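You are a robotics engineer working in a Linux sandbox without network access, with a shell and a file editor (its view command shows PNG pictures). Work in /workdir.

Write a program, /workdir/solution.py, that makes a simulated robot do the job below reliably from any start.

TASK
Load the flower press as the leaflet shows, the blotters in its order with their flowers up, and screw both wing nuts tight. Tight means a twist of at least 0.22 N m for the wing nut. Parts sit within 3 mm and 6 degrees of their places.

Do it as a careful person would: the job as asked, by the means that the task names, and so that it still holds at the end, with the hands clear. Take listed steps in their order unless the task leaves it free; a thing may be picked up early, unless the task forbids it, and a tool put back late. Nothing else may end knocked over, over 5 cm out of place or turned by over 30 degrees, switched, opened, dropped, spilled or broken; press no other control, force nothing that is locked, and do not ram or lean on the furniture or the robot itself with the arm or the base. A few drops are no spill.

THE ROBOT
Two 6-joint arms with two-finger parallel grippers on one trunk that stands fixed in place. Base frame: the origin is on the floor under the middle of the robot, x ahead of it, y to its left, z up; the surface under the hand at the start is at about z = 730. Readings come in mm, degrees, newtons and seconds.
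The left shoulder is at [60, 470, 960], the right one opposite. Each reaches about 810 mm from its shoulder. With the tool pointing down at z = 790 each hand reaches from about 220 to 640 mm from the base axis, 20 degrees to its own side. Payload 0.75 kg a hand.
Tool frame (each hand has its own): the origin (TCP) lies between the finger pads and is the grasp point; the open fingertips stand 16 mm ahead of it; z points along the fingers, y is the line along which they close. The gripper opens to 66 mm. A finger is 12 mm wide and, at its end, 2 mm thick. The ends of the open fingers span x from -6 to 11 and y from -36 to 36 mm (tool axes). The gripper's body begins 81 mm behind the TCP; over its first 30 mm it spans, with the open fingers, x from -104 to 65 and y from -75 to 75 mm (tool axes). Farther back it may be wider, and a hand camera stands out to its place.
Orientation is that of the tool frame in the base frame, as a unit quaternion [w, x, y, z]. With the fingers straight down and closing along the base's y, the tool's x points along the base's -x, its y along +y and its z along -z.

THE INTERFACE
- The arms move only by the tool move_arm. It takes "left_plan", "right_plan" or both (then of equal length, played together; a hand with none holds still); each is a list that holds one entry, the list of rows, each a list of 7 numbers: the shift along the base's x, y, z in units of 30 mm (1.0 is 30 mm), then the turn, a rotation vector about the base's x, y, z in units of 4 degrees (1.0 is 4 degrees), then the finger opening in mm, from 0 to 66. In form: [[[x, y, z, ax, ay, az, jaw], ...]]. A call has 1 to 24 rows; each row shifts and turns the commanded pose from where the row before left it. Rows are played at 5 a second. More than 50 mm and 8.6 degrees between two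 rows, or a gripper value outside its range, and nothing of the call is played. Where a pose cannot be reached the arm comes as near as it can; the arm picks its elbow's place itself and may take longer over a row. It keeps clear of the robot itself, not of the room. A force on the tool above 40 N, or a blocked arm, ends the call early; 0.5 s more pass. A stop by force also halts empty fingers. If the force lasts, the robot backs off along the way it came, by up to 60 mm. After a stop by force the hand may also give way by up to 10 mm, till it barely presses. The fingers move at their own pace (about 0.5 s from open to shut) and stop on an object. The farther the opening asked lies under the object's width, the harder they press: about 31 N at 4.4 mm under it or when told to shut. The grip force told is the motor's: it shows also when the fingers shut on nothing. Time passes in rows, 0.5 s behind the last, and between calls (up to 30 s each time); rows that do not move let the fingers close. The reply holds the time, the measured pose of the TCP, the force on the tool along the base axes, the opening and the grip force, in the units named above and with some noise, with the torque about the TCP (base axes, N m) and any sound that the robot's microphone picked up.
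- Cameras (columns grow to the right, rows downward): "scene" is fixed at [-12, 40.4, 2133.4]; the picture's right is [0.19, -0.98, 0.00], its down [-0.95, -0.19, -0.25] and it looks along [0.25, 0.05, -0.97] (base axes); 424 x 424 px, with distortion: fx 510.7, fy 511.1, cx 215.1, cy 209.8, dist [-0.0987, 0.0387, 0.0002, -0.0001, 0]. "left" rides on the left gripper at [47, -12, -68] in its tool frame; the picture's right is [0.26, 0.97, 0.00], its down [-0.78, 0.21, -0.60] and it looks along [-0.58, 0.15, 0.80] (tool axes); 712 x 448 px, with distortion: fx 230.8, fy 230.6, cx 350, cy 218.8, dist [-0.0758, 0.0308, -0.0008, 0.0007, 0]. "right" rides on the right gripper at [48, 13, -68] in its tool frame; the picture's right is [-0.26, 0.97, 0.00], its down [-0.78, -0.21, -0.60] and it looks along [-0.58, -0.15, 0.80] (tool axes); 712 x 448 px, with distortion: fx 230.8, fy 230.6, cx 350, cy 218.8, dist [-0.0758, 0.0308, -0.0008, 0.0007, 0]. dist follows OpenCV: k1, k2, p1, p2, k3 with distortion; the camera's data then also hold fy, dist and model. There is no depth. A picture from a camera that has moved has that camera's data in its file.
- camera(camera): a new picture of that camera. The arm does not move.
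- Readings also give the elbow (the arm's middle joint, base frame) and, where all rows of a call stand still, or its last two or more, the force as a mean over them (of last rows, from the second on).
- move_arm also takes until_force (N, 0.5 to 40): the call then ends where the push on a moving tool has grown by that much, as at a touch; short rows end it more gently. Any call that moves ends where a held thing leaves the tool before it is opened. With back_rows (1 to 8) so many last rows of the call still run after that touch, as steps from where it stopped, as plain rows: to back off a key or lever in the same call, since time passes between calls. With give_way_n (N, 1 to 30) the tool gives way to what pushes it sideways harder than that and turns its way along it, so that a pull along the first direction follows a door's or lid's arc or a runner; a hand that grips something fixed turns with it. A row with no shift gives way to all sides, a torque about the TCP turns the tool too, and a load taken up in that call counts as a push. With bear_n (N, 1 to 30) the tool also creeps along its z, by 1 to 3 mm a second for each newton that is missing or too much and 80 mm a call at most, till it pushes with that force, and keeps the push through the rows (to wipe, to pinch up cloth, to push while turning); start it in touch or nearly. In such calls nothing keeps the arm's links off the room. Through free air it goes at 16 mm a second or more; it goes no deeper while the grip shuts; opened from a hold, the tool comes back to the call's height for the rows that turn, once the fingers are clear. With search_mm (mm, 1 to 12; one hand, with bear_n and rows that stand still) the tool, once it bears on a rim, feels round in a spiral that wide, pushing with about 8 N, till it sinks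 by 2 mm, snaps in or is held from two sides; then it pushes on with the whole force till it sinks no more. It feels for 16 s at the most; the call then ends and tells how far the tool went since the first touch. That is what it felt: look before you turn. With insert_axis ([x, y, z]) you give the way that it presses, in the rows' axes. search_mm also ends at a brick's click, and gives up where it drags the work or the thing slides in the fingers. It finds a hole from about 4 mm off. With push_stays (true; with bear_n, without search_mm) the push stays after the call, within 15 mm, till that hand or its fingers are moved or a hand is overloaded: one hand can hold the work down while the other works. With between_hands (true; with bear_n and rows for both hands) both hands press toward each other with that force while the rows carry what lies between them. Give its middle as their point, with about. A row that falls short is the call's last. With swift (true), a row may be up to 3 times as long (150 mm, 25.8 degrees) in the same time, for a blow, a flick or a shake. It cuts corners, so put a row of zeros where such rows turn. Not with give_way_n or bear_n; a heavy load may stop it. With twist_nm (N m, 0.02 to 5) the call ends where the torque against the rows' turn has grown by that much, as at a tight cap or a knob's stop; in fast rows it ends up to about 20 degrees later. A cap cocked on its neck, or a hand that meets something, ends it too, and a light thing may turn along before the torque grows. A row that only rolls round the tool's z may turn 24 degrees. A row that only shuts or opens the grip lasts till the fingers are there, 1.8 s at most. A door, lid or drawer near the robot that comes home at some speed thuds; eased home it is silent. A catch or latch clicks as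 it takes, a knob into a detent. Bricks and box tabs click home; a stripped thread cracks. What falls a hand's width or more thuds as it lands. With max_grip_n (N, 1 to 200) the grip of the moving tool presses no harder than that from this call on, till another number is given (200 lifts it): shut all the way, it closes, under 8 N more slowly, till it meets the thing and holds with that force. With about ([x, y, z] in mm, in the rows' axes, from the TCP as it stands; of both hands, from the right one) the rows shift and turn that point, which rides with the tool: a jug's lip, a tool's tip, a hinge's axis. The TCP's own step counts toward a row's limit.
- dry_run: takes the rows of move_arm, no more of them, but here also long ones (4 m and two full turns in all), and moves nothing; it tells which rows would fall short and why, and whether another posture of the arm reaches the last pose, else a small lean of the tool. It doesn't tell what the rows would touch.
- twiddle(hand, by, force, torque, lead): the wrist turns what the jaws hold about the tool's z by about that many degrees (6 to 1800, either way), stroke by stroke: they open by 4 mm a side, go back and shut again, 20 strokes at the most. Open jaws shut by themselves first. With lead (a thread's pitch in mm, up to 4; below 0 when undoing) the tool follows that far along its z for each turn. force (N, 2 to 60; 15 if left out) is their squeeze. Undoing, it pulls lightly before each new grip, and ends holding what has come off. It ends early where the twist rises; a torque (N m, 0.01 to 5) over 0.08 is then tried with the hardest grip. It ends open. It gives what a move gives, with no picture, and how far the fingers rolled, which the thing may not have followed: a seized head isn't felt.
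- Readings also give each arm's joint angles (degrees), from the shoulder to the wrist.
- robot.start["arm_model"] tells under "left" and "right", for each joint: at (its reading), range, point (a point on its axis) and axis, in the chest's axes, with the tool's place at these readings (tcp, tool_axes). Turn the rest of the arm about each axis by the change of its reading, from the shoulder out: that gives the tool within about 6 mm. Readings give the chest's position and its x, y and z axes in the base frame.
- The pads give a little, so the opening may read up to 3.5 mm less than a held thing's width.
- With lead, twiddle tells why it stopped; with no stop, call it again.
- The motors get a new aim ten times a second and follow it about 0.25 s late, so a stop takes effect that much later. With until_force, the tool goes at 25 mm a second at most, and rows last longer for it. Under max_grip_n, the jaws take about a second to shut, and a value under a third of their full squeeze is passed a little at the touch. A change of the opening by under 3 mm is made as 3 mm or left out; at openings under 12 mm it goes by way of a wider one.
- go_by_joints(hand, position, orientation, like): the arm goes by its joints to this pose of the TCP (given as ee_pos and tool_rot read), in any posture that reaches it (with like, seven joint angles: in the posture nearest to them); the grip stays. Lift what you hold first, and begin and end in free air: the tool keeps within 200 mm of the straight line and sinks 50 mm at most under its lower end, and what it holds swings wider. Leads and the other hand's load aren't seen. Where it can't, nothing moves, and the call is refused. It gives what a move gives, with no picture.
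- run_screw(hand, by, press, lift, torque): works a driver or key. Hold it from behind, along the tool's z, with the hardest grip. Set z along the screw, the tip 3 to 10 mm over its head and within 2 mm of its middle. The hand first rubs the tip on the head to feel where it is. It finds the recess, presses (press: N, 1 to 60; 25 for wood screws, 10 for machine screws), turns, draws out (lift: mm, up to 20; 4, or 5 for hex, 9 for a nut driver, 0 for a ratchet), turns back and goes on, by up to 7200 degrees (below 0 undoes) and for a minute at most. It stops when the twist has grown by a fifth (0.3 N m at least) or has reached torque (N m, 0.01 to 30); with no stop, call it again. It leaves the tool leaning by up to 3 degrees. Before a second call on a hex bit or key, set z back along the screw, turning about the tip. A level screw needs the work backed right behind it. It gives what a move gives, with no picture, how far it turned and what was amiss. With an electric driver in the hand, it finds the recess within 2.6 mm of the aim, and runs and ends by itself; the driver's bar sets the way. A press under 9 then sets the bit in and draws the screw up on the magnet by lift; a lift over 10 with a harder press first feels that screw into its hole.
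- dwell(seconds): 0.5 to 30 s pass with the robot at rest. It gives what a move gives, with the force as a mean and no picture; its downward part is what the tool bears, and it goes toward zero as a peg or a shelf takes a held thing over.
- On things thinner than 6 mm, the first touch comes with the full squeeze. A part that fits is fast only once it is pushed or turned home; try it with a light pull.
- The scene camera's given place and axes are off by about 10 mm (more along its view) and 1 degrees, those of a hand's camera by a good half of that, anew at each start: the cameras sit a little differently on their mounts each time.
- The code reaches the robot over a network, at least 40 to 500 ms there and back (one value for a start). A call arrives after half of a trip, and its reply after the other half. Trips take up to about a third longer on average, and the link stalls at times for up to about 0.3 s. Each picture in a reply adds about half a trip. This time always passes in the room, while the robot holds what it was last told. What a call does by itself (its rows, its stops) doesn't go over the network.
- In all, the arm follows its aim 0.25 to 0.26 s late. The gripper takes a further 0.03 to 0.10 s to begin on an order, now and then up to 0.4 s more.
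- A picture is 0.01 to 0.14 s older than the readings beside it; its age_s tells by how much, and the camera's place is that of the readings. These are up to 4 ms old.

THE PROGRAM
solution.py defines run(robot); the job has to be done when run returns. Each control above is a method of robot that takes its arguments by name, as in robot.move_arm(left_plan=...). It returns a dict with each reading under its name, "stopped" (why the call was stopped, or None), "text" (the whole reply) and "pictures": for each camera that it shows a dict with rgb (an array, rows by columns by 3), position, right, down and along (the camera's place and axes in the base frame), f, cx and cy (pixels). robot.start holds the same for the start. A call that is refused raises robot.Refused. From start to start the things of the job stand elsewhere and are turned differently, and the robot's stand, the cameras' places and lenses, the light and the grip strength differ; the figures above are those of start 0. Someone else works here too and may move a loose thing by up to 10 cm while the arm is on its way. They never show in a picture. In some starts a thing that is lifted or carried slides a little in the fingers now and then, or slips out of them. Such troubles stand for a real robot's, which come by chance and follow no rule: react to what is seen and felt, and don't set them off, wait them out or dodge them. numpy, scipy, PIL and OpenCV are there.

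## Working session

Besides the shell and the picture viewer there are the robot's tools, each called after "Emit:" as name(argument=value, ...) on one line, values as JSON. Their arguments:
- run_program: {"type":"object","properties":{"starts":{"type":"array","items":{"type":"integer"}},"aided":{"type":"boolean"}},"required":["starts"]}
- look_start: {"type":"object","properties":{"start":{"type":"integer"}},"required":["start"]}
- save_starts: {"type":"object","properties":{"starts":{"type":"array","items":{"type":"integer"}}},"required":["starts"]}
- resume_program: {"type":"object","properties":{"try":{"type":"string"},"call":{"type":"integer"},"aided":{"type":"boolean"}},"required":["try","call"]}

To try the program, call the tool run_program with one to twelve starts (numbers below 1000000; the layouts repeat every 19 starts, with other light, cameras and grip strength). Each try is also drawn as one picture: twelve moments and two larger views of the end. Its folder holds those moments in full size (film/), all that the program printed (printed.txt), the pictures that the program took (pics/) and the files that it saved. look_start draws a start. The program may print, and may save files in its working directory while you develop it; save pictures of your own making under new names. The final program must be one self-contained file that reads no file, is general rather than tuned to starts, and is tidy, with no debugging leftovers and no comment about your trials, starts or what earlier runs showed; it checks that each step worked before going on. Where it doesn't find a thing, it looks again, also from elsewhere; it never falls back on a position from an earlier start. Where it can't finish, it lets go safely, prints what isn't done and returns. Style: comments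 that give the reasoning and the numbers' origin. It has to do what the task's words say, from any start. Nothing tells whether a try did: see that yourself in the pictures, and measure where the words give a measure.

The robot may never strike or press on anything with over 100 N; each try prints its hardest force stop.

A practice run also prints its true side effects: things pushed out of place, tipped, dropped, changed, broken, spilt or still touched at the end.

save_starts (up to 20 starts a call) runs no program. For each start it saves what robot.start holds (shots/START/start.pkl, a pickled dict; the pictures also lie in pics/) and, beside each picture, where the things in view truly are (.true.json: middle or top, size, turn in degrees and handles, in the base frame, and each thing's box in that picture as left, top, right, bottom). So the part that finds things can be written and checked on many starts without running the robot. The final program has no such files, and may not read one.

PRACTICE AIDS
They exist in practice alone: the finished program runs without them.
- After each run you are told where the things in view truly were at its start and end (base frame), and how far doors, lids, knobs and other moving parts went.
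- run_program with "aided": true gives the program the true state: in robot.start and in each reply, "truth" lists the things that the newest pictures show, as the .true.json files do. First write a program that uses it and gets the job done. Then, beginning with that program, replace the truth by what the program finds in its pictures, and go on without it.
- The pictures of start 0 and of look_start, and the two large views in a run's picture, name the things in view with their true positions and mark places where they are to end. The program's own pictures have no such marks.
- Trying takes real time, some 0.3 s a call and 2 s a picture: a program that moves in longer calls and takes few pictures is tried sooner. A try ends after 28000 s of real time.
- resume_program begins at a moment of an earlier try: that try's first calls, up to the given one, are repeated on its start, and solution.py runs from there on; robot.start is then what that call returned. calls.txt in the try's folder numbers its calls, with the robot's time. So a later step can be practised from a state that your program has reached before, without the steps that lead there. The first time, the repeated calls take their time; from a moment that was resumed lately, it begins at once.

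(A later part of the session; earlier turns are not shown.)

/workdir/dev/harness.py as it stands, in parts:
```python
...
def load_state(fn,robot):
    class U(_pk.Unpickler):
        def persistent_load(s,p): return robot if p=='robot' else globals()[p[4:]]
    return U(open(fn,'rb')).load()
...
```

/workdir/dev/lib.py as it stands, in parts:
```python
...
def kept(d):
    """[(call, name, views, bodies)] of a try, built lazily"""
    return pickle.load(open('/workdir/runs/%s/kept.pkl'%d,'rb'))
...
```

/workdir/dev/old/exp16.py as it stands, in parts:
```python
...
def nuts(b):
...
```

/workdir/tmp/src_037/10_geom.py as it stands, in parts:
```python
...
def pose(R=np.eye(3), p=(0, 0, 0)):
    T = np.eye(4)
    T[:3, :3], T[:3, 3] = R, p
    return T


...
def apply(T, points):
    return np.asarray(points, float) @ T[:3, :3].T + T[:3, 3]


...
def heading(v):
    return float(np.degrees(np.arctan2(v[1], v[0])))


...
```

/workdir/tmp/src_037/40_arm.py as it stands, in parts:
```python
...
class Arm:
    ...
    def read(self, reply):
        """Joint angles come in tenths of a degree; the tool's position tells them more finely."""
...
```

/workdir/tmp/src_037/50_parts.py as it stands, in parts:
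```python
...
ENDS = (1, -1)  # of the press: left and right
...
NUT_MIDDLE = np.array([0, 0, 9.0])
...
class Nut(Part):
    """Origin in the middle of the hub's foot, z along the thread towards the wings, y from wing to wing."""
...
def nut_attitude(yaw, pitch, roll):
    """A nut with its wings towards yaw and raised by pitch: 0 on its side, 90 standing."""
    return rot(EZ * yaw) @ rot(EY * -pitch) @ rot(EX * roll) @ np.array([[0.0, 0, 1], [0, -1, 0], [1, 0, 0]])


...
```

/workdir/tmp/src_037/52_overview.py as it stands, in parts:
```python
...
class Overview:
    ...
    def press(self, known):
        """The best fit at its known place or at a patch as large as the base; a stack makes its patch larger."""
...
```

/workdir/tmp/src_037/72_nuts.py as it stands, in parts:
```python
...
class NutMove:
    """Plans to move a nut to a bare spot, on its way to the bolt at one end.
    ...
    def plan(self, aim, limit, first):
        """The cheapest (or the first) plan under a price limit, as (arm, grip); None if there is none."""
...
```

Emit:
run_program(starts=[116,191,193,194,195,197,198,199,200,201,202,205])

```text
start 116: the program ran to its end; ended at 1614 s after 984 calls; force stops 0; side effects: none; picture: runs/037_start116/film.png
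truly, at the start (base frame, mm): corrugated card middle [305.0, 310.0, 751.0], turned -90.0 degrees; white blotter middle [389.0, -250.0, 751.0], turned -90.0 degrees; corrugated card middle [471.0, 310.0, 751.0], turned -90.0 degrees; pink blotter middle [555.0, -250.0, 751.0], turned -90.0 degrees; corrugated card middle [306.0, -250.0, 751.0], turned -90.0 degrees; blue blotter middle [388.0, 310.0, 751.0], turned -90.0 degrees; corrugated card middle [554.0, 310.0, 751.0], turned -90.0 degrees; press top board middle [472.0, -250.0, 755.0], turned -90.0 degrees; washer middle [325.0, 145.0, 748.0], turned -90.0 degrees; washer middle [325.0, -85.0, 748.0], turned -90.0 degrees; wing nut middle [567.0, 19.0, 746.0], turned 57.0 degrees; wing nut middle [578.0, -62.0, 746.0], turned -165.0 degrees; press base middle [450.0, 30.0, 774.0], turned -90.0 degrees; green craft board middle [430.0, 30.0, 739.0], turned -90.0 degrees
truly, at the end (base frame, mm): corrugated card middle [448.0, 29.0, 781.0], turned -90.0 degrees; white blotter middle [450.0, 30.0, 763.0], turned -91.0 degrees; corrugated card middle [449.0, 29.0, 759.0], turned -91.0 degrees; pink blotter middle [450.0, 30.0, 770.0], turned -91.0 degrees; corrugated card middle [449.0, 30.0, 774.0], turned -90.0 degrees; blue blotter middle [448.0, 29.0, 778.0], turned -90.0 degrees; corrugated card middle [449.0, 30.0, 766.0], turned -91.0 degrees; press top board middle [449.0, 29.0, 789.0], turned -90.0 degrees; washer middle [449.0, 105.0, 797.0], turned -41.0 degrees; washer middle [448.0, -46.0, 797.0], turned -126.0 degrees; wing nut middle [449.0, 106.0, 808.0], turned -38.0 degrees; wing nut middle [448.0, -46.0, 808.0], turned -134.0 degrees; teal painting shirt middle [522.0, -729.0, 762.0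], its own corners (two of the hem, then the upper outer ends) [[601.0, -724.0, 731.0], [529.0, -733.0, 731.0], [473.0, -631.0, 731.0], [577.0, -806.0, 731.0]], the middle of its top edge [438.0, -707.0, 735.0], 20% lying open
481 TROUBLE the wing nut isn't where it was / 984 END t=1614 cpu=255

start 191: the program ran to its end; ended at 1414 s after 937 calls; force stops 0; side effects: none; picture: runs/037_start191/film.png
truly, at the start (base frame, mm): corrugated card middle [255.0, 310.0, 751.0], turned -90.0 degrees; white blotter middle [339.0, -250.0, 751.0], turned -90.0 degrees; corrugated card middle [421.0, 310.0, 751.0], turned -90.0 degrees; pink blotter middle [505.0, -250.0, 751.0], turned -90.0 degrees; corrugated card middle [256.0, -250.0, 751.0], turned -90.0 degrees; blue blotter middle [338.0, 310.0, 751.0], turned -90.0 degrees; corrugated card middle [504.0, 310.0, 751.0], turned -90.0 degrees; press top board middle [422.0, -250.0, 755.0], turned -90.0 degrees; washer middle [275.0, 145.0, 748.0], turned -90.0 degrees; washer middle [275.0, -85.0, 748.0], turned -90.0 degrees; wing nut middle [229.0, 60.0, 746.0], turned 161.0 degrees; wing nut middle [472.0, 39.0, 746.0], turned 166.0 degrees; press base middle [400.0, 30.0, 774.0], turned -90.0 degrees; green craft board middle [380.0, 30.0, 739.0], turned -90.0 degrees; flower press leaflet middle [701.0, -51.0, 863.0], turned -94.0 degrees
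truly, at the end (base frame, mm): corrugated card middle [398.0, 28.0, 774.0], turned -91.0 degrees; white blotter middle [398.0, 28.0, 763.0], turned -91.0 degrees; corrugated card middle [398.0, 30.0, 759.0], turned -91.0 degrees; pink blotter middle [398.0, 28.0, 770.0], turned -91.0 degrees; corrugated card middle [399.0, 29.0, 781.0], turned -91.0 degrees; blue blotter middle [399.0, 30.0, 778.0], turned -91.0 degrees; corrugated card middle [398.0, 29.0, 766.0], turned -91.0 degrees; press top board middle [400.0, 29.0, 789.0], turned -91.0 degrees; washer middle [401.0, 105.0, 797.0], turned -47.0 degrees; washer middle [398.0, -47.0, 797.0], turned -126.0 degrees; wing nut middle [401.0, 105.0, 808.0], turned 164.0 degrees; wing nut middle [398.0, -47.0, 808.0], turned -94.0 degrees; teal painting shirt middle [472.0, -729.0, 762.0], its own corners (two of the hem, then the upper outer ends) [[551.0, -724.0, 731.0], [479.0, -733.0, 731.0], [423.0, -631.0, 731.0], [527.0, -806.0, 731.0]], the middle of its top edge [388.0, -707.0, 735.0], 20% lying open
449 TROUBLE the wing nut isn't where it was / 486 TROUBLE the wing nut isn't where it was / 937 END t=1414 cpu=261

start 193: the program ran to its end; ended at 1258 s after 868 calls; force stops 0; side effects: none; picture: runs/037_start193/film.png
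truly, at the start (base frame, mm): corrugated card middle [306.0, 310.0, 751.0], turned -90.0 degrees; white blotter middle [389.0, -250.0, 751.0], turned -90.0 degrees; corrugated card middle [472.0, 310.0, 751.0], turned -90.0 degrees; pink blotter middle [555.0, -250.0, 751.0], turned -90.0 degrees; corrugated card middle [306.0, -250.0, 751.0], turned -90.0 degrees; blue blotter middle [389.0, 310.0, 751.0], turned -90.0 degrees; corrugated card middle [555.0, 310.0, 751.0], turned -90.0 degrees; press top board middle [472.0, -250.0, 755.0], turned -90.0 degrees; washer middle [325.0, 145.0, 748.0], turned -90.0 degrees; washer middle [325.0, -85.0, 748.0], turned -90.0 degrees; wing nut middle [561.0, 152.0, 746.0], turned 23.0 degrees; wing nut middle [466.0, -104.0, 746.0], turned -32.0 degrees; press base middle [450.0, 30.0, 774.0], turned -90.0 degrees; green craft board middle [430.0, 30.0, 739.0], turned -90.0 degrees; flower press leaflet middle [742.0, 53.0, 863.0], turned -97.0 degrees
truly, at the end (base frame, mm): corrugated card middle [450.0, 31.0, 774.0], turned -90.0 degrees; white blotter middle [449.0, 30.0, 763.0], turned -90.0 degrees; corrugated card middle [449.0, 32.0, 759.0], turned -90.0 degrees; pink blotter middle [451.0, 30.0, 770.0], turned -90.0 degrees; corrugated card middle [450.0, 31.0, 781.0], turned -90.0 degrees; blue blotter middle [450.0, 32.0, 778.0], turned -91.0 degrees; corrugated card middle [451.0, 30.0, 766.0], turned -90.0 degrees; press top board middle [449.0, 30.0, 789.0], turned -90.0 degrees; washer middle [451.0, 107.0, 797.0], turned -35.0 degrees; washer middle [450.0, -45.0, 797.0], turned -135.0 degrees; wing nut middle [451.0, 107.0, 808.0], turned 158.0 degrees; wing nut middle [450.0, -45.0, 808.0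], turned -102.0 degrees; teal painting shirt middle [522.0, -729.0, 762.0], its own corners (two of the hem, then the upper outer ends) [[601.0, -725.0, 731.0], [529.0, -733.0, 731.0], [473.0, -631.0, 731.0], [577.0, -806.0, 731.0]], the middle of its top edge [438.0, -707.0, 735.0], 20% lying open
765 TROUBLE (mild) hub missed 5.3 / 868 END t=1258 cpu=222

start 194: the program ran to its end; ended at 1557 s after 906 calls; force stops 0; side effects: none; picture: runs/037_start194/film.png
truly, at the start (base frame, mm): corrugated card middle [306.0, 310.0, 751.0], turned -90.0 degrees; white blotter middle [389.0, -250.0, 751.0], turned -90.0 degrees; corrugated card middle [472.0, 310.0, 751.0], turned -90.0 degrees; pink blotter middle [555.0, -250.0, 751.0], turned -90.0 degrees; corrugated card middle [306.0, -250.0, 751.0], turned -90.0 degrees; blue blotter middle [389.0, 310.0, 751.0], turned -90.0 degrees; corrugated card middle [555.0, 310.0, 751.0], turned -90.0 degrees; press top board middle [472.0, -250.0, 755.0], turned -90.0 degrees; washer middle [325.0, 145.0, 748.0], turned -90.0 degrees; washer middle [325.0, -85.0, 748.0], turned -90.0 degrees; wing nut middle [429.0, -115.0, 746.0], turned -53.0 degrees; wing nut middle [542.0, 168.0, 746.0], turned 110.0 degrees; press base middle [450.0, 30.0, 774.0], turned -90.0 degrees; green craft board middle [430.0, 30.0, 739.0], turned -90.0 degrees
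truly, at the end (base frame, mm): corrugated card middle [451.0, 29.0, 774.0], turned -89.0 degrees; white blotter middle [450.0, 28.0, 763.0], turned -89.0 degrees; corrugated card middle [449.0, 30.0, 759.0], turned -89.0 degrees; pink blotter middle [450.0, 29.0, 770.0], turned -89.0 degrees; corrugated card middle [450.0, 29.0, 781.0], turned -89.0 degrees; blue blotter middle [451.0, 30.0, 778.0], turned -89.0 degrees; corrugated card middle [451.0, 29.0, 766.0], turned -89.0 degrees; press top board middle [449.0, 28.0, 789.0], turned -89.0 degrees; washer middle [448.0, 105.0, 797.0], turned -38.0 degrees; washer middle [451.0, -48.0, 797.0], turned -125.0 degrees; wing nut middle [451.0, -47.0, 808.0], turned -106.0 degrees; wing nut middle [449.0, 105.0, 808.0], turned 158.0 degrees; teal painting shirt middle [522.0, -729.0, 762.0], its own corners (two of the hem, then the upper outer ends) [[601.0, -725.0, 731.0], [529.0, -733.0, 731.0], [473.0, -631.0, 731.0], [577.0, -806.0, 731.0]], the middle of its top edge [438.0, -707.0, 735.0], 20% lying open
906 END t=1557 cpu=219

start 195: the program ran to its end; ended at 1428 s after 939 calls; force stops 0; side effects: none; picture: runs/037_start195/film.png
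truly, at the start (base frame, mm): corrugated card middle [306.0, 310.0, 751.0], turned -90.0 degrees; white blotter middle [389.0, -250.0, 751.0], turned -90.0 degrees; corrugated card middle [472.0, 310.0, 751.0], turned -90.0 degrees; pink blotter middle [555.0, -250.0, 751.0], turned -90.0 degrees; corrugated card middle [306.0, -250.0, 751.0], turned -90.0 degrees; blue blotter middle [389.0, 310.0, 751.0], turned -90.0 degrees; corrugated card middle [555.0, 310.0, 751.0], turned -90.0 degrees; press top board middle [472.0, -250.0, 755.0], turned -90.0 degrees; washer middle [325.0, 145.0, 748.0], turned -90.0 degrees; washer middle [325.0, -85.0, 748.0], turned -90.0 degrees; wing nut middle [563.0, -25.0, 746.0], turned -77.0 degrees; wing nut middle [592.0, -107.0, 746.0], turned 38.0 degrees; press base middle [450.0, 30.0, 774.0], turned -90.0 degrees; green craft board middle [430.0, 30.0, 739.0], turned -90.0 degrees
truly, at the end (base frame, mm): corrugated card middle [450.0, 29.0, 781.0], turned -90.0 degrees; white blotter middle [450.0, 29.0, 763.0], turned -91.0 degrees; corrugated card middle [448.0, 31.0, 759.0], turned -90.0 degrees; pink blotter middle [449.0, 31.0, 770.0], turned -90.0 degrees; corrugated card middle [451.0, 31.0, 774.0], turned -90.0 degrees; blue blotter middle [450.0, 30.0, 778.0], turned -90.0 degrees; corrugated card middle [449.0, 31.0, 766.0], turned -90.0 degrees; press top board middle [450.0, 30.0, 789.0], turned -90.0 degrees; washer middle [450.0, 106.0, 797.0], turned -38.0 degrees; washer middle [449.0, -47.0, 797.0], turned -130.0 degrees; wing nut middle [449.0, -46.0, 808.0], turned -125.0 degrees; wing nut middle [450.0, 106.0, 808.0], turned -33.0 degrees; teal painting shirt middle [522.0, -729.0, 762.0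], its own corners (two of the hem, then the upper outer ends) [[601.0, -725.0, 731.0], [529.0, -733.0, 731.0], [473.0, -631.0, 731.0], [577.0, -806.0, 731.0]], the middle of its top edge [438.0, -707.0, 735.0], 20% lying open
939 END t=1428 cpu=247

start 197: the program ran to its end; ended at 1887 s after 1106 calls; force stops 0; side effects: none; picture: runs/037_start197/film.png
truly, at the start (base frame, mm): corrugated card middle [306.0, 310.0, 751.0], turned -90.0 degrees; white blotter middle [389.0, -250.0, 751.0], turned -90.0 degrees; corrugated card middle [472.0, 310.0, 751.0], turned -90.0 degrees; pink blotter middle [555.0, -250.0, 751.0], turned -90.0 degrees; corrugated card middle [306.0, -250.0, 751.0], turned -90.0 degrees; blue blotter middle [389.0, 310.0, 751.0], turned -90.0 degrees; corrugated card middle [555.0, 310.0, 751.0], turned -90.0 degrees; press top board middle [472.0, -250.0, 755.0], turned -90.0 degrees; washer middle [325.0, 145.0, 748.0], turned -90.0 degrees; washer middle [325.0, -85.0, 748.0], turned -90.0 degrees; wing nut middle [256.0, 14.0, 738.0], turned 119.0 degrees; wing nut middle [385.0, 188.0, 746.0], turned 66.0 degrees; press base middle [450.0, 30.0, 774.0], turned -90.0 degrees; green craft board middle [430.0, 30.0, 739.0], turned -90.0 degrees
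truly, at the end (base frame, mm): corrugated card middle [450.0, 31.0, 781.0], turned -90.0 degrees; white blotter middle [450.0, 30.0, 763.0], turned -90.0 degrees; corrugated card middle [448.0, 31.0, 759.0], turned -90.0 degrees; pink blotter middle [450.0, 30.0, 770.0], turned -90.0 degrees; corrugated card middle [448.0, 30.0, 774.0], turned -90.0 degrees; blue blotter middle [449.0, 30.0, 778.0], turned -90.0 degrees; corrugated card middle [450.0, 31.0, 766.0], turned -90.0 degrees; press top board middle [449.0, 30.0, 789.0], turned -90.0 degrees; washer middle [449.0, 106.0, 797.0], turned -49.0 degrees; washer middle [449.0, -46.0, 797.0], turned -130.0 degrees; wing nut middle [449.0, -46.0, 808.0], turned 52.0 degrees; wing nut middle [449.0, 106.0, 808.0], turned 150.0 degrees; teal painting shirt middle [522.0, -729.0, 762.0], its own corners (two of the hem, then the upper outer ends) [[601.0, -725.0, 731.0], [529.0, -733.0, 731.0], [473.0, -631.0, 731.0], [577.0, -806.0, 731.0]], the middle of its top edge [438.0, -707.0, 735.0], 20% lying open
71 TROUBLE the right arm was stopped: stopped in row 9 (right hand): t / 423 TROUBLE the right arm was stopped: stopped in row 8 (right hand):  / 603 TROUBLE the wing nut isn't where it was / 1106 END t=1886 cpu=308

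start 198: the program ran to its end; ended at 2226 s after 1151 calls; force stops 0; side effects: none; picture: runs/037_start198/film.png
truly, at the start (base frame, mm): corrugated card middle [305.0, 310.0, 751.0], turned -90.0 degrees; white blotter middle [389.0, -250.0, 751.0], turned -90.0 degrees; corrugated card middle [471.0, 310.0, 751.0], turned -90.0 degrees; pink blotter middle [555.0, -250.0, 751.0], turned -90.0 degrees; corrugated card middle [306.0, -250.0, 751.0], turned -90.0 degrees; blue blotter middle [388.0, 310.0, 751.0], turned -90.0 degrees; corrugated card middle [554.0, 310.0, 751.0], turned -90.0 degrees; press top board middle [472.0, -250.0, 755.0], turned -90.0 degrees; washer middle [325.0, 145.0, 748.0], turned -90.0 degrees; washer middle [325.0, -85.0, 748.0], turned -90.0 degrees; wing nut middle [287.0, 60.0, 746.0], turned 142.0 degrees; wing nut middle [538.0, -7.0, 746.0], turned -18.0 degrees; press base middle [450.0, 30.0, 774.0], turned -90.0 degrees; green craft board middle [430.0, 30.0, 739.0], turned -90.0 degrees
truly, at the end (base frame, mm): corrugated card middle [451.0, 31.0, 781.0], turned -90.0 degrees; white blotter middle [452.0, 29.0, 763.0], turned -90.0 degrees; corrugated card middle [450.0, 31.0, 759.0], turned -90.0 degrees; pink blotter middle [452.0, 32.0, 770.0], turned -90.0 degrees; corrugated card middle [450.0, 29.0, 774.0], turned -90.0 degrees; blue blotter middle [451.0, 29.0, 778.0], turned -90.0 degrees; corrugated card middle [451.0, 32.0, 766.0], turned -90.0 degrees; press top board middle [451.0, 31.0, 789.0], turned -90.0 degrees; washer middle [451.0, 107.0, 797.0], turned -45.0 degrees; washer middle [452.0, -45.0, 797.0], turned -124.0 degrees; wing nut middle [451.0, 106.0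, 808.0], turned 135.0 degrees; wing nut middle [451.0, -46.0, 808.0], turned -126.0 degrees; teal painting shirt middle [522.0, -729.0, 762.0], its own corners (two of the hem, then the upper outer ends) [[601.0, -724.0, 731.0], [529.0, -733.0, 731.0], [473.0, -631.0, 731.0], [577.0, -806.0, 731.0]], the middle of its top edge [438.0, -707.0, 735.0], 20% lying open
258 TROUBLE the left arm was stopped: stopped in row 9 (left hand): th / 338 TROUBLE the right arm was stopped: stopped in row 8 (right hand):  / 382 TROUBLE the right arm was stopped: stopped in row 8 (right hand):  / 425 TROUBLE the right arm was stopped: stopped in row 8 (right hand):  / 623 TROUBLE the right arm was stopped: stopped in row 5 (right hand):  / 1151 END t=2226 cpu=312

start 199: the program ran to its end; ended at 1436 s after 1054 calls; force stops 0; side effects: none; picture: runs/037_start199/film.png
truly, at the start (base frame, mm): corrugated card middle [306.0, 310.0, 751.0], turned -90.0 degrees; white blotter middle [389.0, -250.0, 751.0], turned -90.0 degrees; corrugated card middle [472.0, 310.0, 751.0], turned -90.0 degrees; pink blotter middle [555.0, -250.0, 751.0], turned -90.0 degrees; corrugated card middle [306.0, -250.0, 751.0], turned -90.0 degrees; blue blotter middle [389.0, 310.0, 751.0], turned -90.0 degrees; corrugated card middle [555.0, 310.0, 751.0], turned -90.0 degrees; press top board middle [472.0, -250.0, 755.0], turned -90.0 degrees; washer middle [325.0, 145.0, 748.0], turned -90.0 degrees; washer middle [325.0, -85.0, 748.0], turned -90.0 degrees; wing nut middle [470.0, -129.0, 746.0], turned 147.0 degrees; wing nut middle [472.0, 193.0, 746.0], turned 8.0 degrees; press base middle [450.0, 30.0, 774.0], turned -90.0 degrees; green craft board middle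 [430.0, 30.0, 739.0], turned -90.0 degrees
truly, at the end (base frame, mm): corrugated card middle [449.0, 29.0, 774.0], turned -91.0 degrees; white blotter middle [449.0, 27.0, 763.0], turned -91.0 degrees; corrugated card middle [449.0, 28.0, 759.0], turned -91.0 degrees; pink blotter middle [449.0, 28.0, 770.0], turned -91.0 degrees; corrugated card middle [449.0, 28.0, 781.0], turned -91.0 degrees; blue blotter middle [449.0, 29.0, 778.0], turned -91.0 degrees; corrugated card middle [449.0, 27.0, 766.0], turned -91.0 degrees; press top board middle [447.0, 27.0, 789.0], turned -91.0 degrees; washer middle [449.0, 104.0, 797.0], turned -40.0 degrees; washer middle [447.0, -47.0, 797.0], turned -130.0 degrees; wing nut middle [447.0, -48.0, 808.0], turned -104.0 degrees; wing nut middle [449.0, 104.0, 808.0], turned 162.0 degrees; teal painting shirt middle [522.0, -729.0, 762.0], its own corners (two of the hem, then the upper outer ends) [[601.0, -725.0, 731.0], [529.0, -733.0, 731.0], [473.0, -631.0, 731.0], [577.0, -806.0, 731.0]], the middle of its top edge [438.0, -707.0, 735.0], 20% lying open
1054 END t=1436 cpu=229

start 200: the program ran to its end; ended at 1485 s after 884 calls; force stops 0; side effects: none; picture: runs/037_start200/film.png
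truly, at the start (base frame, mm): corrugated card middle [256.0, 310.0, 751.0], turned -90.0 degrees; white blotter middle [339.0, -250.0, 751.0], turned -90.0 degrees; corrugated card middle [422.0, 310.0, 751.0], turned -90.0 degrees; pink blotter middle [505.0, -250.0, 751.0], turned -90.0 degrees; corrugated card middle [256.0, -250.0, 751.0], turned -90.0 degrees; blue blotter middle [339.0, 310.0, 751.0], turned -90.0 degrees; corrugated card middle [505.0, 310.0, 751.0], turned -90.0 degrees; press top board middle [422.0, -250.0, 755.0], turned -90.0 degrees; washer middle [275.0, 145.0, 748.0], turned -90.0 degrees; washer middle [275.0, -85.0, 748.0], turned -90.0 degrees; wing nut middle [213.0, 96.0, 746.0], turned 148.0 degrees; wing nut middle [200.0, 159.0, 740.0], turned 60.0 degrees; press base middle [400.0, 30.0, 774.0], turned -90.0 degrees; green craft board middle [380.0, 30.0, 739.0], turned -90.0 degrees
truly, at the end (base frame, mm): corrugated card middle [398.0, 27.0, 781.0], turned -89.0 degrees; white blotter middle [398.0, 26.0, 763.0], turned -89.0 degrees; corrugated card middle [398.0, 29.0, 759.0], turned -90.0 degrees; pink blotter middle [400.0, 26.0, 770.0], turned -89.0 degrees; corrugated card middle [400.0, 26.0, 774.0], turned -89.0 degrees; blue blotter middle [401.0, 27.0, 778.0], turned -89.0 degrees; corrugated card middle [400.0, 28.0, 766.0], turned -89.0 degrees; press top board middle [399.0, 27.0, 789.0], turned -89.0 degrees; washer middle [398.0, 104.0, 797.0], turned -42.0 degrees; washer middle [400.0, -48.0, 797.0], turned -126.0 degrees; wing nut middle [399.0, 104.0, 808.0], turned 137.0 degrees; wing nut middle [400.0, -48.0, 808.0], turned -125.0 degrees; teal painting shirt middle [472.0, -729.0, 762.0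], its own corners (two of the hem, then the upper outer ends) [[551.0, -725.0, 731.0], [479.0, -733.0, 731.0], [423.0, -631.0, 731.0], [527.0, -806.0, 731.0]], the middle of its top edge [388.0, -707.0, 735.0], 20% lying open
884 END t=1485 cpu=256

start 201: the simulator could not run this start; take another

start 202: the program ran to its end; ended at 1938 s after 1217 calls; force stops 0; side effects: none; picture: runs/037_start202/film.png
truly, at the start (base frame, mm): corrugated card middle [305.0, 310.0, 751.0], turned -90.0 degrees; white blotter middle [389.0, -250.0, 751.0], turned -90.0 degrees; corrugated card middle [471.0, 310.0, 751.0], turned -90.0 degrees; pink blotter middle [555.0, -250.0, 751.0], turned -90.0 degrees; corrugated card middle [306.0, -250.0, 751.0], turned -90.0 degrees; blue blotter middle [388.0, 310.0, 751.0], turned -90.0 degrees; corrugated card middle [554.0, 310.0, 751.0], turned -90.0 degrees; press top board middle [472.0, -250.0, 755.0], turned -90.0 degrees; washer middle [325.0, 145.0, 748.0], turned -90.0 degrees; washer middle [325.0, -85.0, 748.0], turned -90.0 degrees; wing nut middle [366.0, -103.0, 746.0], turned 70.0 degrees; wing nut middle [598.0, 12.0, 746.0], turned 91.0 degrees; green craft board middle [430.0, 30.0, 739.0], turned -90.0 degrees; press base middle [450.0, 30.0, 774.0], turned -90.0 degrees
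truly, at the end (base frame, mm): corrugated card middle [448.0, 31.0, 781.0], turned -91.0 degrees; white blotter middle [448.0, 31.0, 763.0], turned -91.0 degrees; corrugated card middle [448.0, 32.0, 759.0], turned -91.0 degrees; pink blotter middle [448.0, 32.0, 770.0], turned -91.0 degrees; corrugated card middle [448.0, 30.0, 774.0], turned -91.0 degrees; blue blotter middle [448.0, 31.0, 778.0], turned -91.0 degrees; corrugated card middle [448.0, 32.0, 766.0], turned -91.0 degrees; press top board middle [449.0, 31.0, 789.0], turned -91.0 degrees; washer middle [449.0, 107.0, 797.0], turned -42.0 degrees; washer middle [447.0, -45.0, 797.0], turned 22.0 degrees; wing nut middle [449.0, 107.0, 808.0], turned -41.0 degrees; wing nut middle [448.0, -45.0, 808.0], turned -122.0 degrees; teal painting shirt middle [522.0, -729.0, 762.0], its own corners (two of the hem, then the upper outer ends) [[601.0, -724.0, 731.0], [529.0, -733.0, 731.0], [473.0, -631.0, 731.0], [577.0, -806.0, 731.0]], the middle of its top edge [438.0, -707.0, 735.0], 20% lying open
565 TROUBLE the wing nut isn't where it was / 609 TROUBLE the right arm was stopped: stopped in row 7 (right hand):  / 785 TROUBLE the wing nut isn't where it was / 1217 END t=1938 cpu=383

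start 205: the program ran to its end; ended at 1864 s after 1017 calls; force stops 0; side effects: none; picture: runs/037_start205/film.png
truly, at the start (base frame, mm): corrugated card middle [355.0, 360.0, 751.0], turned -90.0 degrees; white blotter middle [439.0, -200.0, 751.0], turned -90.0 degrees; corrugated card middle [521.0, 360.0, 751.0], turned -90.0 degrees; pink blotter middle [605.0, -200.0, 751.0], turned -90.0 degrees; corrugated card middle [356.0, -200.0, 751.0], turned -90.0 degrees; blue blotter middle [438.0, 360.0, 751.0], turned -90.0 degrees; corrugated card middle [604.0, 360.0, 751.0], turned -90.0 degrees; press top board middle [522.0, -200.0, 755.0], turned -90.0 degrees; washer middle [375.0, 195.0, 748.0], turned -90.0 degrees; washer middle [375.0, -35.0, 748.0], turned -90.0 degrees; wing nut middle [421.0, 160.0, 746.0], turned 132.0 degrees; wing nut middle [600.0, 234.0, 746.0], turned 75.0 degrees; press base middle [500.0, 80.0, 774.0], turned -90.0 degrees; green craft board middle [480.0, 80.0, 739.0], turned -90.0 degrees
truly, at the end (base frame, mm): corrugated card middle [501.0, 82.0, 781.0], turned -90.0 degrees; white blotter middle [500.0, 82.0, 763.0], turned -90.0 degrees; corrugated card middle [501.0, 82.0, 759.0], turned -90.0 degrees; pink blotter middle [501.0, 82.0, 770.0], turned -90.0 degrees; corrugated card middle [501.0, 82.0, 774.0], turned -90.0 degrees; blue blotter middle [501.0, 81.0, 778.0], turned -91.0 degrees; corrugated card middle [502.0, 82.0, 766.0], turned -90.0 degrees; press top board middle [502.0, 83.0, 789.0], turned -91.0 degrees; washer middle [502.0, 158.0, 797.0], turned -36.0 degrees; washer middle [501.0, 5.0, 797.0], turned -132.0 degrees; wing nut middle [500.0, 5.0,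 808.0], turned 167.0 degrees; wing nut middle [502.0, 157.0, 808.0], turned 178.0 degrees; teal painting shirt middle [572.0, -679.0, 762.0], its own corners (two of the hem, then the upper outer ends) [[651.0, -674.0, 731.0], [579.0, -683.0, 731.0], [523.0, -581.0, 731.0], [627.0, -756.0, 731.0]], the middle of its top edge [488.0, -657.0, 735.0], 20% lying open
1017 END t=1864 cpu=278
```

```bash
cd /workdir; ls -ld --time-style=full-iso runs/037_*; ls -l --time-style=full-iso runs/037_*/out.txt runs/037_*/film.png; ls runs/037_start201 2>&1; ps aux --sort=-%cpu | head -8; uptime
```

```text
drwxr-xr-x 4 agent agent 4096 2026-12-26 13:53:54.864298480 +0000 runs/037_start116
drwxr-xr-x 4 agent agent 4096 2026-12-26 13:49:39.404298480 +0000 runs/037_start191
drwxr-xr-x 4 agent agent 4096 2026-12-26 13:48:41.720298480 +0000 runs/037_start193
drwxr-xr-x 4 agent agent 4096 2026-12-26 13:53:38.524298480 +0000 runs/037_start194
drwxr-xr-x 4 agent agent 4096 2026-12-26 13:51:56.000298480 +0000 runs/037_start195
drwxr-xr-x 4 agent agent 4096 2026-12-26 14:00:20.028298480 +0000 runs/037_start197
drwxr-xr-x 4 agent agent 4096 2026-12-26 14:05:20.880298480 +0000 runs/037_start198
drwxr-xr-x 4 agent agent 4096 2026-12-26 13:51:12.480298480 +0000 runs/037_start199
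drwxr-xr-x 4 agent agent 4096 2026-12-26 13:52:22.384298480 +0000 runs/037_start200
drwxr-xr-x 4 agent agent 4096 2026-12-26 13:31:23.864298480 +0000 runs/037_start201
drwxr-xr-x 4 agent agent 4096 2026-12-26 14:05:23.828298480 +0000 runs/037_start202
drwxr-xr-x 4 agent agent 4096 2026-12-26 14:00:31.420298480 +0000 runs/037_start205
-rw-r--r-- 1 agent agent 1042663 1970-01-01 00:00:00.000000000 +0000 runs/037_start116/film.png
-rw-r--r-- 1 agent agent   22926 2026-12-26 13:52:49.268298480 +0000 runs/037_start116/out.txt
-rw-r--r-- 1 agent agent 1114506 1970-01-01 00:00:00.000000000 +0000 runs/037_start191/film.png
-rw-r--r-- 1 agent agent   22096 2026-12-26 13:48:40.744298480 +0000 runs/037_start191/out.txt
-rw-r--r-- 1 agent agent 1233511 1970-01-01 00:00:00.000000000 +0000 runs/037_start193/film.png
-rw-r--r-- 1 agent agent   22383 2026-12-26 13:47:50.388298480 +0000 runs/037_start193/out.txt
-rw-r--r-- 1 agent agent 1167580 1970-01-01 00:00:00.000000000 +0000 runs/037_start194/film.png
-rw-r--r-- 1 agent agent   22058 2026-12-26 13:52:37.692298480 +0000 runs/037_start194/out.txt
-rw-r--r-- 1 agent agent 1219615 1970-01-01 00:00:00.000000000 +0000 runs/037_start195/film.png
-rw-r--r-- 1 agent agent   22901 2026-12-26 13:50:54.228298480 +0000 runs/037_start195/out.txt
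-rw-r--r-- 1 agent agent 1223290 1970-01-01 00:00:00.000000000 +0000 runs/037_start197/film.png
-rw-r--r-- 1 agent agent   25386 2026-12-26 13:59:02.708298480 +0000 runs/037_start197/out.txt
-rw-r--r-- 1 agent agent 1186670 1970-01-01 00:00:00.000000000 +0000 runs/037_start198/film.png
-rw-r--r-- 1 agent agent   26764 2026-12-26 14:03:41.700298480 +0000 runs/037_start198/out.txt
-rw-r--r-- 1 agent agent 1206317 1970-01-01 00:00:00.000000000 +0000 runs/037_start199/film.png
-rw-r--r-- 1 agent agent   23847 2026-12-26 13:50:15.432298480 +0000 runs/037_start199/out.txt
-rw-r--r-- 1 agent agent 1184105 1970-01-01 00:00:00.000000000 +0000 runs/037_start200/film.png
-rw-r--r-- 1 agent agent   23984 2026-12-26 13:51:24.448298480 +0000 runs/037_start200/out.txt
-rw-r--r-- 1 agent agent   17403 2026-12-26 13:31:38.488298480 +0000 runs/037_start201/out.txt
-rw-r--r-- 1 agent agent 1254331 1970-01-01 00:00:00.000000000 +0000 runs/037_start202/film.png
-rw-r--r-- 1 agent agent   28809 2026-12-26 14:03:54.996298480 +0000 runs/037_start202/out.txt
-rw-r--r-- 1 agent agent 1172526 1970-01-01 00:00:00.000000000 +0000 runs/037_start205/film.png
-rw-r--r-- 1 agent agent   23307 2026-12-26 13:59:18.236298480 +0000 runs/037_start205/out.txt
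out.txt
pics
printed.txt
s01.pkl
s02.pkl
s03.pkl
s04.pkl
s05.pkl
s06.pkl
s07.pkl
s08.pkl
s09.pkl
s10.pkl
s11.pkl
s12.pkl
s13.pkl
solution.py
USER       PID %CPU %MEM    VSZ   RSS TTY      STAT START   TIME COMMAND
agent    10656  4.0  0.1   7112  4236 ?        R    20:45   0:00 ps aux --sort=-%cpu
root         1  0.3  0.3  64084 12464 ?        S<Ll 01:27   4:11 /process_api --firecracker-init --addr 0.0.0.0:2024 --max-ws-buffer-size 32768 --block-local-connections --log-vsock-port 5002 --control-vsock-port 5001 --listen-vsock-port 2024 --tcp-readiness-only --auth-required
root     10575  0.2  0.0      0     0 ?        I    20:44   0:00 [kdamond.0]
root     10537  0.1  0.0      0     0 ?        I    20:44   0:00 [kworker/0:1-virtio_vsock]
root        43  0.0  0.0      0     0 ?        SN   01:27   0:39 [khugepaged]
root        41  0.0  0.0      0     0 ?        S    01:27   0:15 [kcompactd0]
 20:45:27 up 19:17,  0 users,  load average: 0.77, 0.95, 0.98
```

```bash
cd /workdir; tail -12 runs/037_start201/out.txt | sed 's/  */ /g; s/array//g' | cut -c1-200; ls -l --time-style=full-iso runs/037_start201/pics | tail -4; ls -l --time-style=full-iso runs/037_start201/*.pkl | tail -2; cat runs/037_start201/printed.txt | tail -3; grep -n 'while ' src/*.py
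```

```text
659 press [-29.25 -53.4 ] 0.1 41 41 True
661 held [-0.06 0.09 0.24 -0.09 0.25 0.11] 0.95 1 54 True
664 held [ 0.06 -0.03 -0.09 0.1 0.02 0.07] 0.95 1 54 True
665 hover [ 0.86 -1.19 4.6 ]
667 held [ 0.2 -0.07 -0.18 0.04 0.39 -0.02] 0.97 1 53 True
667 down [-0.17 -0.35 -3.47]
670 held [-0.14 -0.31 0.06 1.04 -0.87 -0.42] 0.97 1 53 True
670 pushed [-2.04 0.49 -4.81]
673 held [-0.06 0.63 -0.43 -1.74 1.55 0.32] 0.95 1 53 True
673 started [-1.39 1.95 -5.6 ]
676 ===== 13 start_nut (2,) t=884
681 nut? [110. 105. 7.] (([109.21, 118.25, 7.01]), ([ 0.97, -0.25, -0.01]), '0.97')
-rw-r--r-- 1 agent agent    274 1970-01-01 00:00:00.000000000 +0000 727_left.json
-rw-r--r-- 1 agent agent 403808 1970-01-01 00:00:00.000000000 +0000 727_left.png
-rw-r--r-- 1 agent agent    273 1970-01-01 00:00:00.000000000 +0000 729_left.json
-rw-r--r-- 1 agent agent 435122 1970-01-01 00:00:00.000000000 +0000 729_left.png
-rw-r--r-- 1 agent agent 1024984 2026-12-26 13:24:36.972298480 +0000 runs/037_start201/s12.pkl
-rw-r--r-- 1 agent agent 1051002 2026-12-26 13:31:23.884298480 +0000 runs/037_start201/s13.pkl
src/50_parts.py:126:        self.free_twists = [0.05]  # N m, as read while it turned freely; the first is what friction usually shows
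src/72_nuts.py:174:    while nut is None:
src/76_screw.py:61:    while arm.wound() > WRIST_END and push < 14:
src/90_run.py:21:        while to_do:
```

```bash
cd /workdir; grep -n 'stock\|slide\|nut?\|move nut\|  to ' runs/037_start201/out.txt | tail -12 | sed 's/  */ /g; s/array//g' | cut -c1-190; for s in 030_start68 033_start106; do grep 'slide\|nut?\|move nut' runs/$s/out.txt | sed 's/  */ /g; s/array//g' | cut -c1-150; done; grep -h 'move nut' runs/03[3-7]*/out.txt | awk '{print $4,$6}' | sort | uniq -c | awk '{printf "%s:%s×%s ",$2,$3,$1}'
cat > tmp/hang.py <<'EOF'
exec(open('/workdir/dev/lib.py').read())
import signal
b=load_state('/workdir/runs/037_start201/s13.pkl',None)
b.overview.elbow_room=b.overview.elbow_room.astype(np.float32)
print(b.press.place,b.nuts.keys(),b.nut_places)
b.nut_places=b.nut_places[1:]
end=[e for e in ENDS if e not in b.nuts][0]
class TO(Exception): pass
def h(*a): raise TO()
signal.signal(signal.SIGALRM,h)
for yaw in (float(sys.argv[1]),):
    R=nut_attitude(yaw,0,-14.5)
    nut=Nut(pose(R,[109.2,118.25,7.0]));print(R[2],apply(nut.T,NUT_MIDDLE))
    t=time.time();m=NutMove(b,nut,end);print(len(m.grips),len(m.spots),'%.1f'%(time.time()-t))
    for aim,limit in [("stand",45),("lay",35),("stand",80),("shift",120)]:
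        t=time.time();signal.alarm(40)
        try: p=m.plan(aim,limit,first=aim!="stand")
        except TO: p='timeout'
        signal.alarm(0)
        print(yaw,aim,limit,p and (p if p=='timeout' else (p[0].hand,m.dbg)),'%.1f'%(time.time()-t),flush=True)
EOF
grep -h 'nut?' runs/033_start106/out.txt | head -0; cat > tmp/y.py <<'EOF'
exec(open('/workdir/dev/lib.py').read())
for e in kept('033_start106'):
    if e[1]=='nut' and e[3]:
        T=e[3][0][2];print(e[0],T[:3,3],T[2,:3],heading(T[:3,2]))
EOF
python3 tmp/y.py
```

```text
3:32 stock [20.04 0.1 ] [('pi', 125, -280, 11), ('ca', 125, 280, 11), ('bl', -42, 280, 10), ('ca', 42, 280, 11), ('wh', -42, -280, 10), ('ca', -125, -280, 10), ('ca', -125, 280, 10), ('to', 
257:547 stock [19.74 -4.12] [] [[142.0, -27.0, 7.0], [110.0, 106.0, 7.0], [240.0, -6.0, -2.0], [202.0, 22.0, -2.0], [225.0, 222.0, -2.0]]
259:547 slide left [ 0. 21.9 62.7] [-49. -49. 0. 0. 0. 0.]
263:584 stock [-29.05 -53.72] [] [[143.0, -27.0, 7.0], [110.0, 105.0, 7.0], [-192.0, -370.0, -2.0], [190.0, -162.0, -2.0], [-196.0, -419.0, -2.0]]
264:589 nut? [143. -27. 7.] (([136.3 , -22.16, 6.85]), ([ 0.96, -0.28, 0.01]), '0.93')
265:589 move nut lay left 49 9.5 lean 42
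272:604 to 0 [-35. 110. 7.] [ 0.96 -0.28 0.01] [ 26.13 54.25 69.62 26.29 81.42 -164.73]
274:618 nut? [-42. 115. 7.] (([-34.11, 110.46, 7.26]), ([ 0.96, -0.29, -0.03]), '0.91')
275:618 move nut stand left 23 9.5 lean 49
282:630 to 8 [-35. 110. 0.61] [ 0.07 -0.06 1. ] [ 24. 34.54 116.9 96.85 26.72 86.59]
284:645 nut? [-35. 109. 10.] (([-33.35, 108.6 , -0.04]), ([ 0., -0., 1.]), '0.89')
303:681 nut? [110. 105. 7.] (([109.21, 118.25, 7.01]), ([ 0.97, -0.25, -0.01]), '0.97')
403 slide left [ 0. 21.9 62.7] [-35. 28. 0. -0. -0. -28.]
447 nut? [140. -27. 7.] (([136.64, -21.95, 6.92]), ([ 0.97, -0.23, 0. ]), '0.88')
447 move nut lay left 5 9.5 lean 41
478 nut? [ 27. 184. 7.] (([ 33.3 , 180.13, 7.02]), ([ 0.95, -0.3 , -0.02]), '0.88')
478 move nut stand left 12 9.5 lean 39
501 nut? [ 36. 179. 10.] (([ 35.42, 181.49, 0.23]), ([ 0.04, -0. , 1. ]), '0.84')
537 nut? [102. 117. 7.] (([109.2 , 118.18, 7.23]), ([ 0.97, -0.23, -0.02]), '0.95')
537 move nut lay left 3 9.5 lean 17
581 nut? [ 97. 115. 7.] (([106.4 , 117.61, 7. ]), ([ 0.95, -0.3 , 0.02]), '0.94')
581 move nut lay left 14 9.5 lean 38
604 nut? [-112. 34. 7.] (([-102.85, 38.09, 7.11]), ([ 1. , -0.06, -0.02]), '0.99')
604 move nut stand left 25 9.5 lean 36
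627 nut? [-69. 108. 11.] (([-70.4 , 109.98, 0.06]), ([-0. , -0.01, 1. ]), '0.81')
1270 ===== 19 slide_back () t=2044
1295 slide left [ 0. 21.9 62.7] [69.77 11.72 -0.17 -0.01 -0.02 99.54]
1309 slide left [ 0. 21.9 62.7] [ 3.7 1.41 0.1 -0.01 -0.01 0.25]
1324 slide left [ 0. 21.9 62.7] [ 1.81 1.51 0.1 -0.01 -0.01 0.44]
424 slide left [ 0. 21.9 62.7] [-35. 28. 0. -0. -0. -28.]
468 nut? [142. -27. 7.] (([136.04, -22.15, 6.92]), ([ 0.95, -0.31, 0.01]), '0.91')
468 move nut lay left 52 9.5 lean 42
499 nut? [ -8. 184. 7.] (([ -1.64, 180.2 , 6.98]), ([ 0.97, -0.23, -0. ]), '0.91')
499 move nut stand left 23 9.5 lean 48
525 nut? [-70. 109. 10.] (([-68.23, 109.84, 0.35]), ([0.06, 0. , 1. ]), '0.75')
565 nut? [109. 108. 7.] (([109.17, 118.18, 7.08]), ([ 0.98, -0.18, -0.01]), '0.98')
565 move nut lay left 8 9.5 lean 15
590 nut? [-111. 47. 7.] (([-105.27, 40.23, 6.99]), ([ 0.96, -0.29, -0.01]), '0.88')
590 move nut stand left 24 9.5 lean 48
615 nut? [-105. 39. 10.] (([-104.92, 40.07, 0.05]), ([ 0.01, -0. , 1. ]), '0.83')
937 ===== 18 slide_back () t=1361
962 slide left [ 0. 21.9 62.7] [ 53.1 -30.97 0.05 0. -0.02 29.25]
976 slide left [ 0. 21.9 62.7] [ 0.71 3.75 0.11 0. -0.01 -0.12]
989 slide left [ 0. 21.9 62.7] [ 1.48 1.58 0.11 0. -0.01 0.37]
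lay:1×4 lay:10×1 lay:12×1 lay:13×1 lay:14×3 lay:15×1 lay:16×1 lay:18×1 lay:2×1 lay:24×2 lay:49×1 lay:5×1 lay:52×1 lay:8×2 lay:9×2 lay:93×2 stand:1×1 stand:12×4 stand:13×6 stand:15×5 stand:16×2 stand:17×4 stand:18×5 stand:19×2 stand:20×2 stand:21×2 stand:22×4 stand:23×8 stand:24×2 stand:25×2 stand:28×1 stand:29×1 stand:30×2 stand:31×3 stand:32×3 stand:33×1 stand:35×2 stand:36×1 stand:37×1 stand:39×1 stand:40×1 stand:43×2 stand:61×1 stand:7×1 stand:8×2 468 [136.04 -22.15   6.92] [ 0.95 -0.31  0.01] -68.34175999099274
499 [ -1.64 180.2    6.98] [ 0.97 -0.23 -0.  ] 147.48245131454937
525 [-68.23 109.84   0.35] [0.06 0.   1.  ] 149.60400512255845
565 [109.17 118.18   7.08] [ 0.98 -0.18 -0.01] -133.40269248943156
590 [-105.27   40.23    6.99] [ 0.96 -0.29 -0.01] 129.71129812869592
615 [-104.92   40.07    0.05] [ 0.01 -0.    1.  ] 136.61729340050948
```

```bash
cd /workdir; timeout 200 python3 tmp/hang.py -133.4
```

```text
[-29.25 -53.4    0.03] dict_keys([1]) [array([110., 105.,   7.]), array([-192., -370.,   -2.]), array([ 190., -162.,   -2.]), array([-196., -419.,   -2.])]
[0.97 0.25 0.  ] [103.02 111.71   7.  ]
3180 25 2.8
-133.4 stand 45 timeout 40.0
-133.4 lay 35 timeout 40.0
-133.4 stand 80 timeout 40.0
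-133.4 shift 120 ('left', np.float64(7.199999999999972)) 0.0
```

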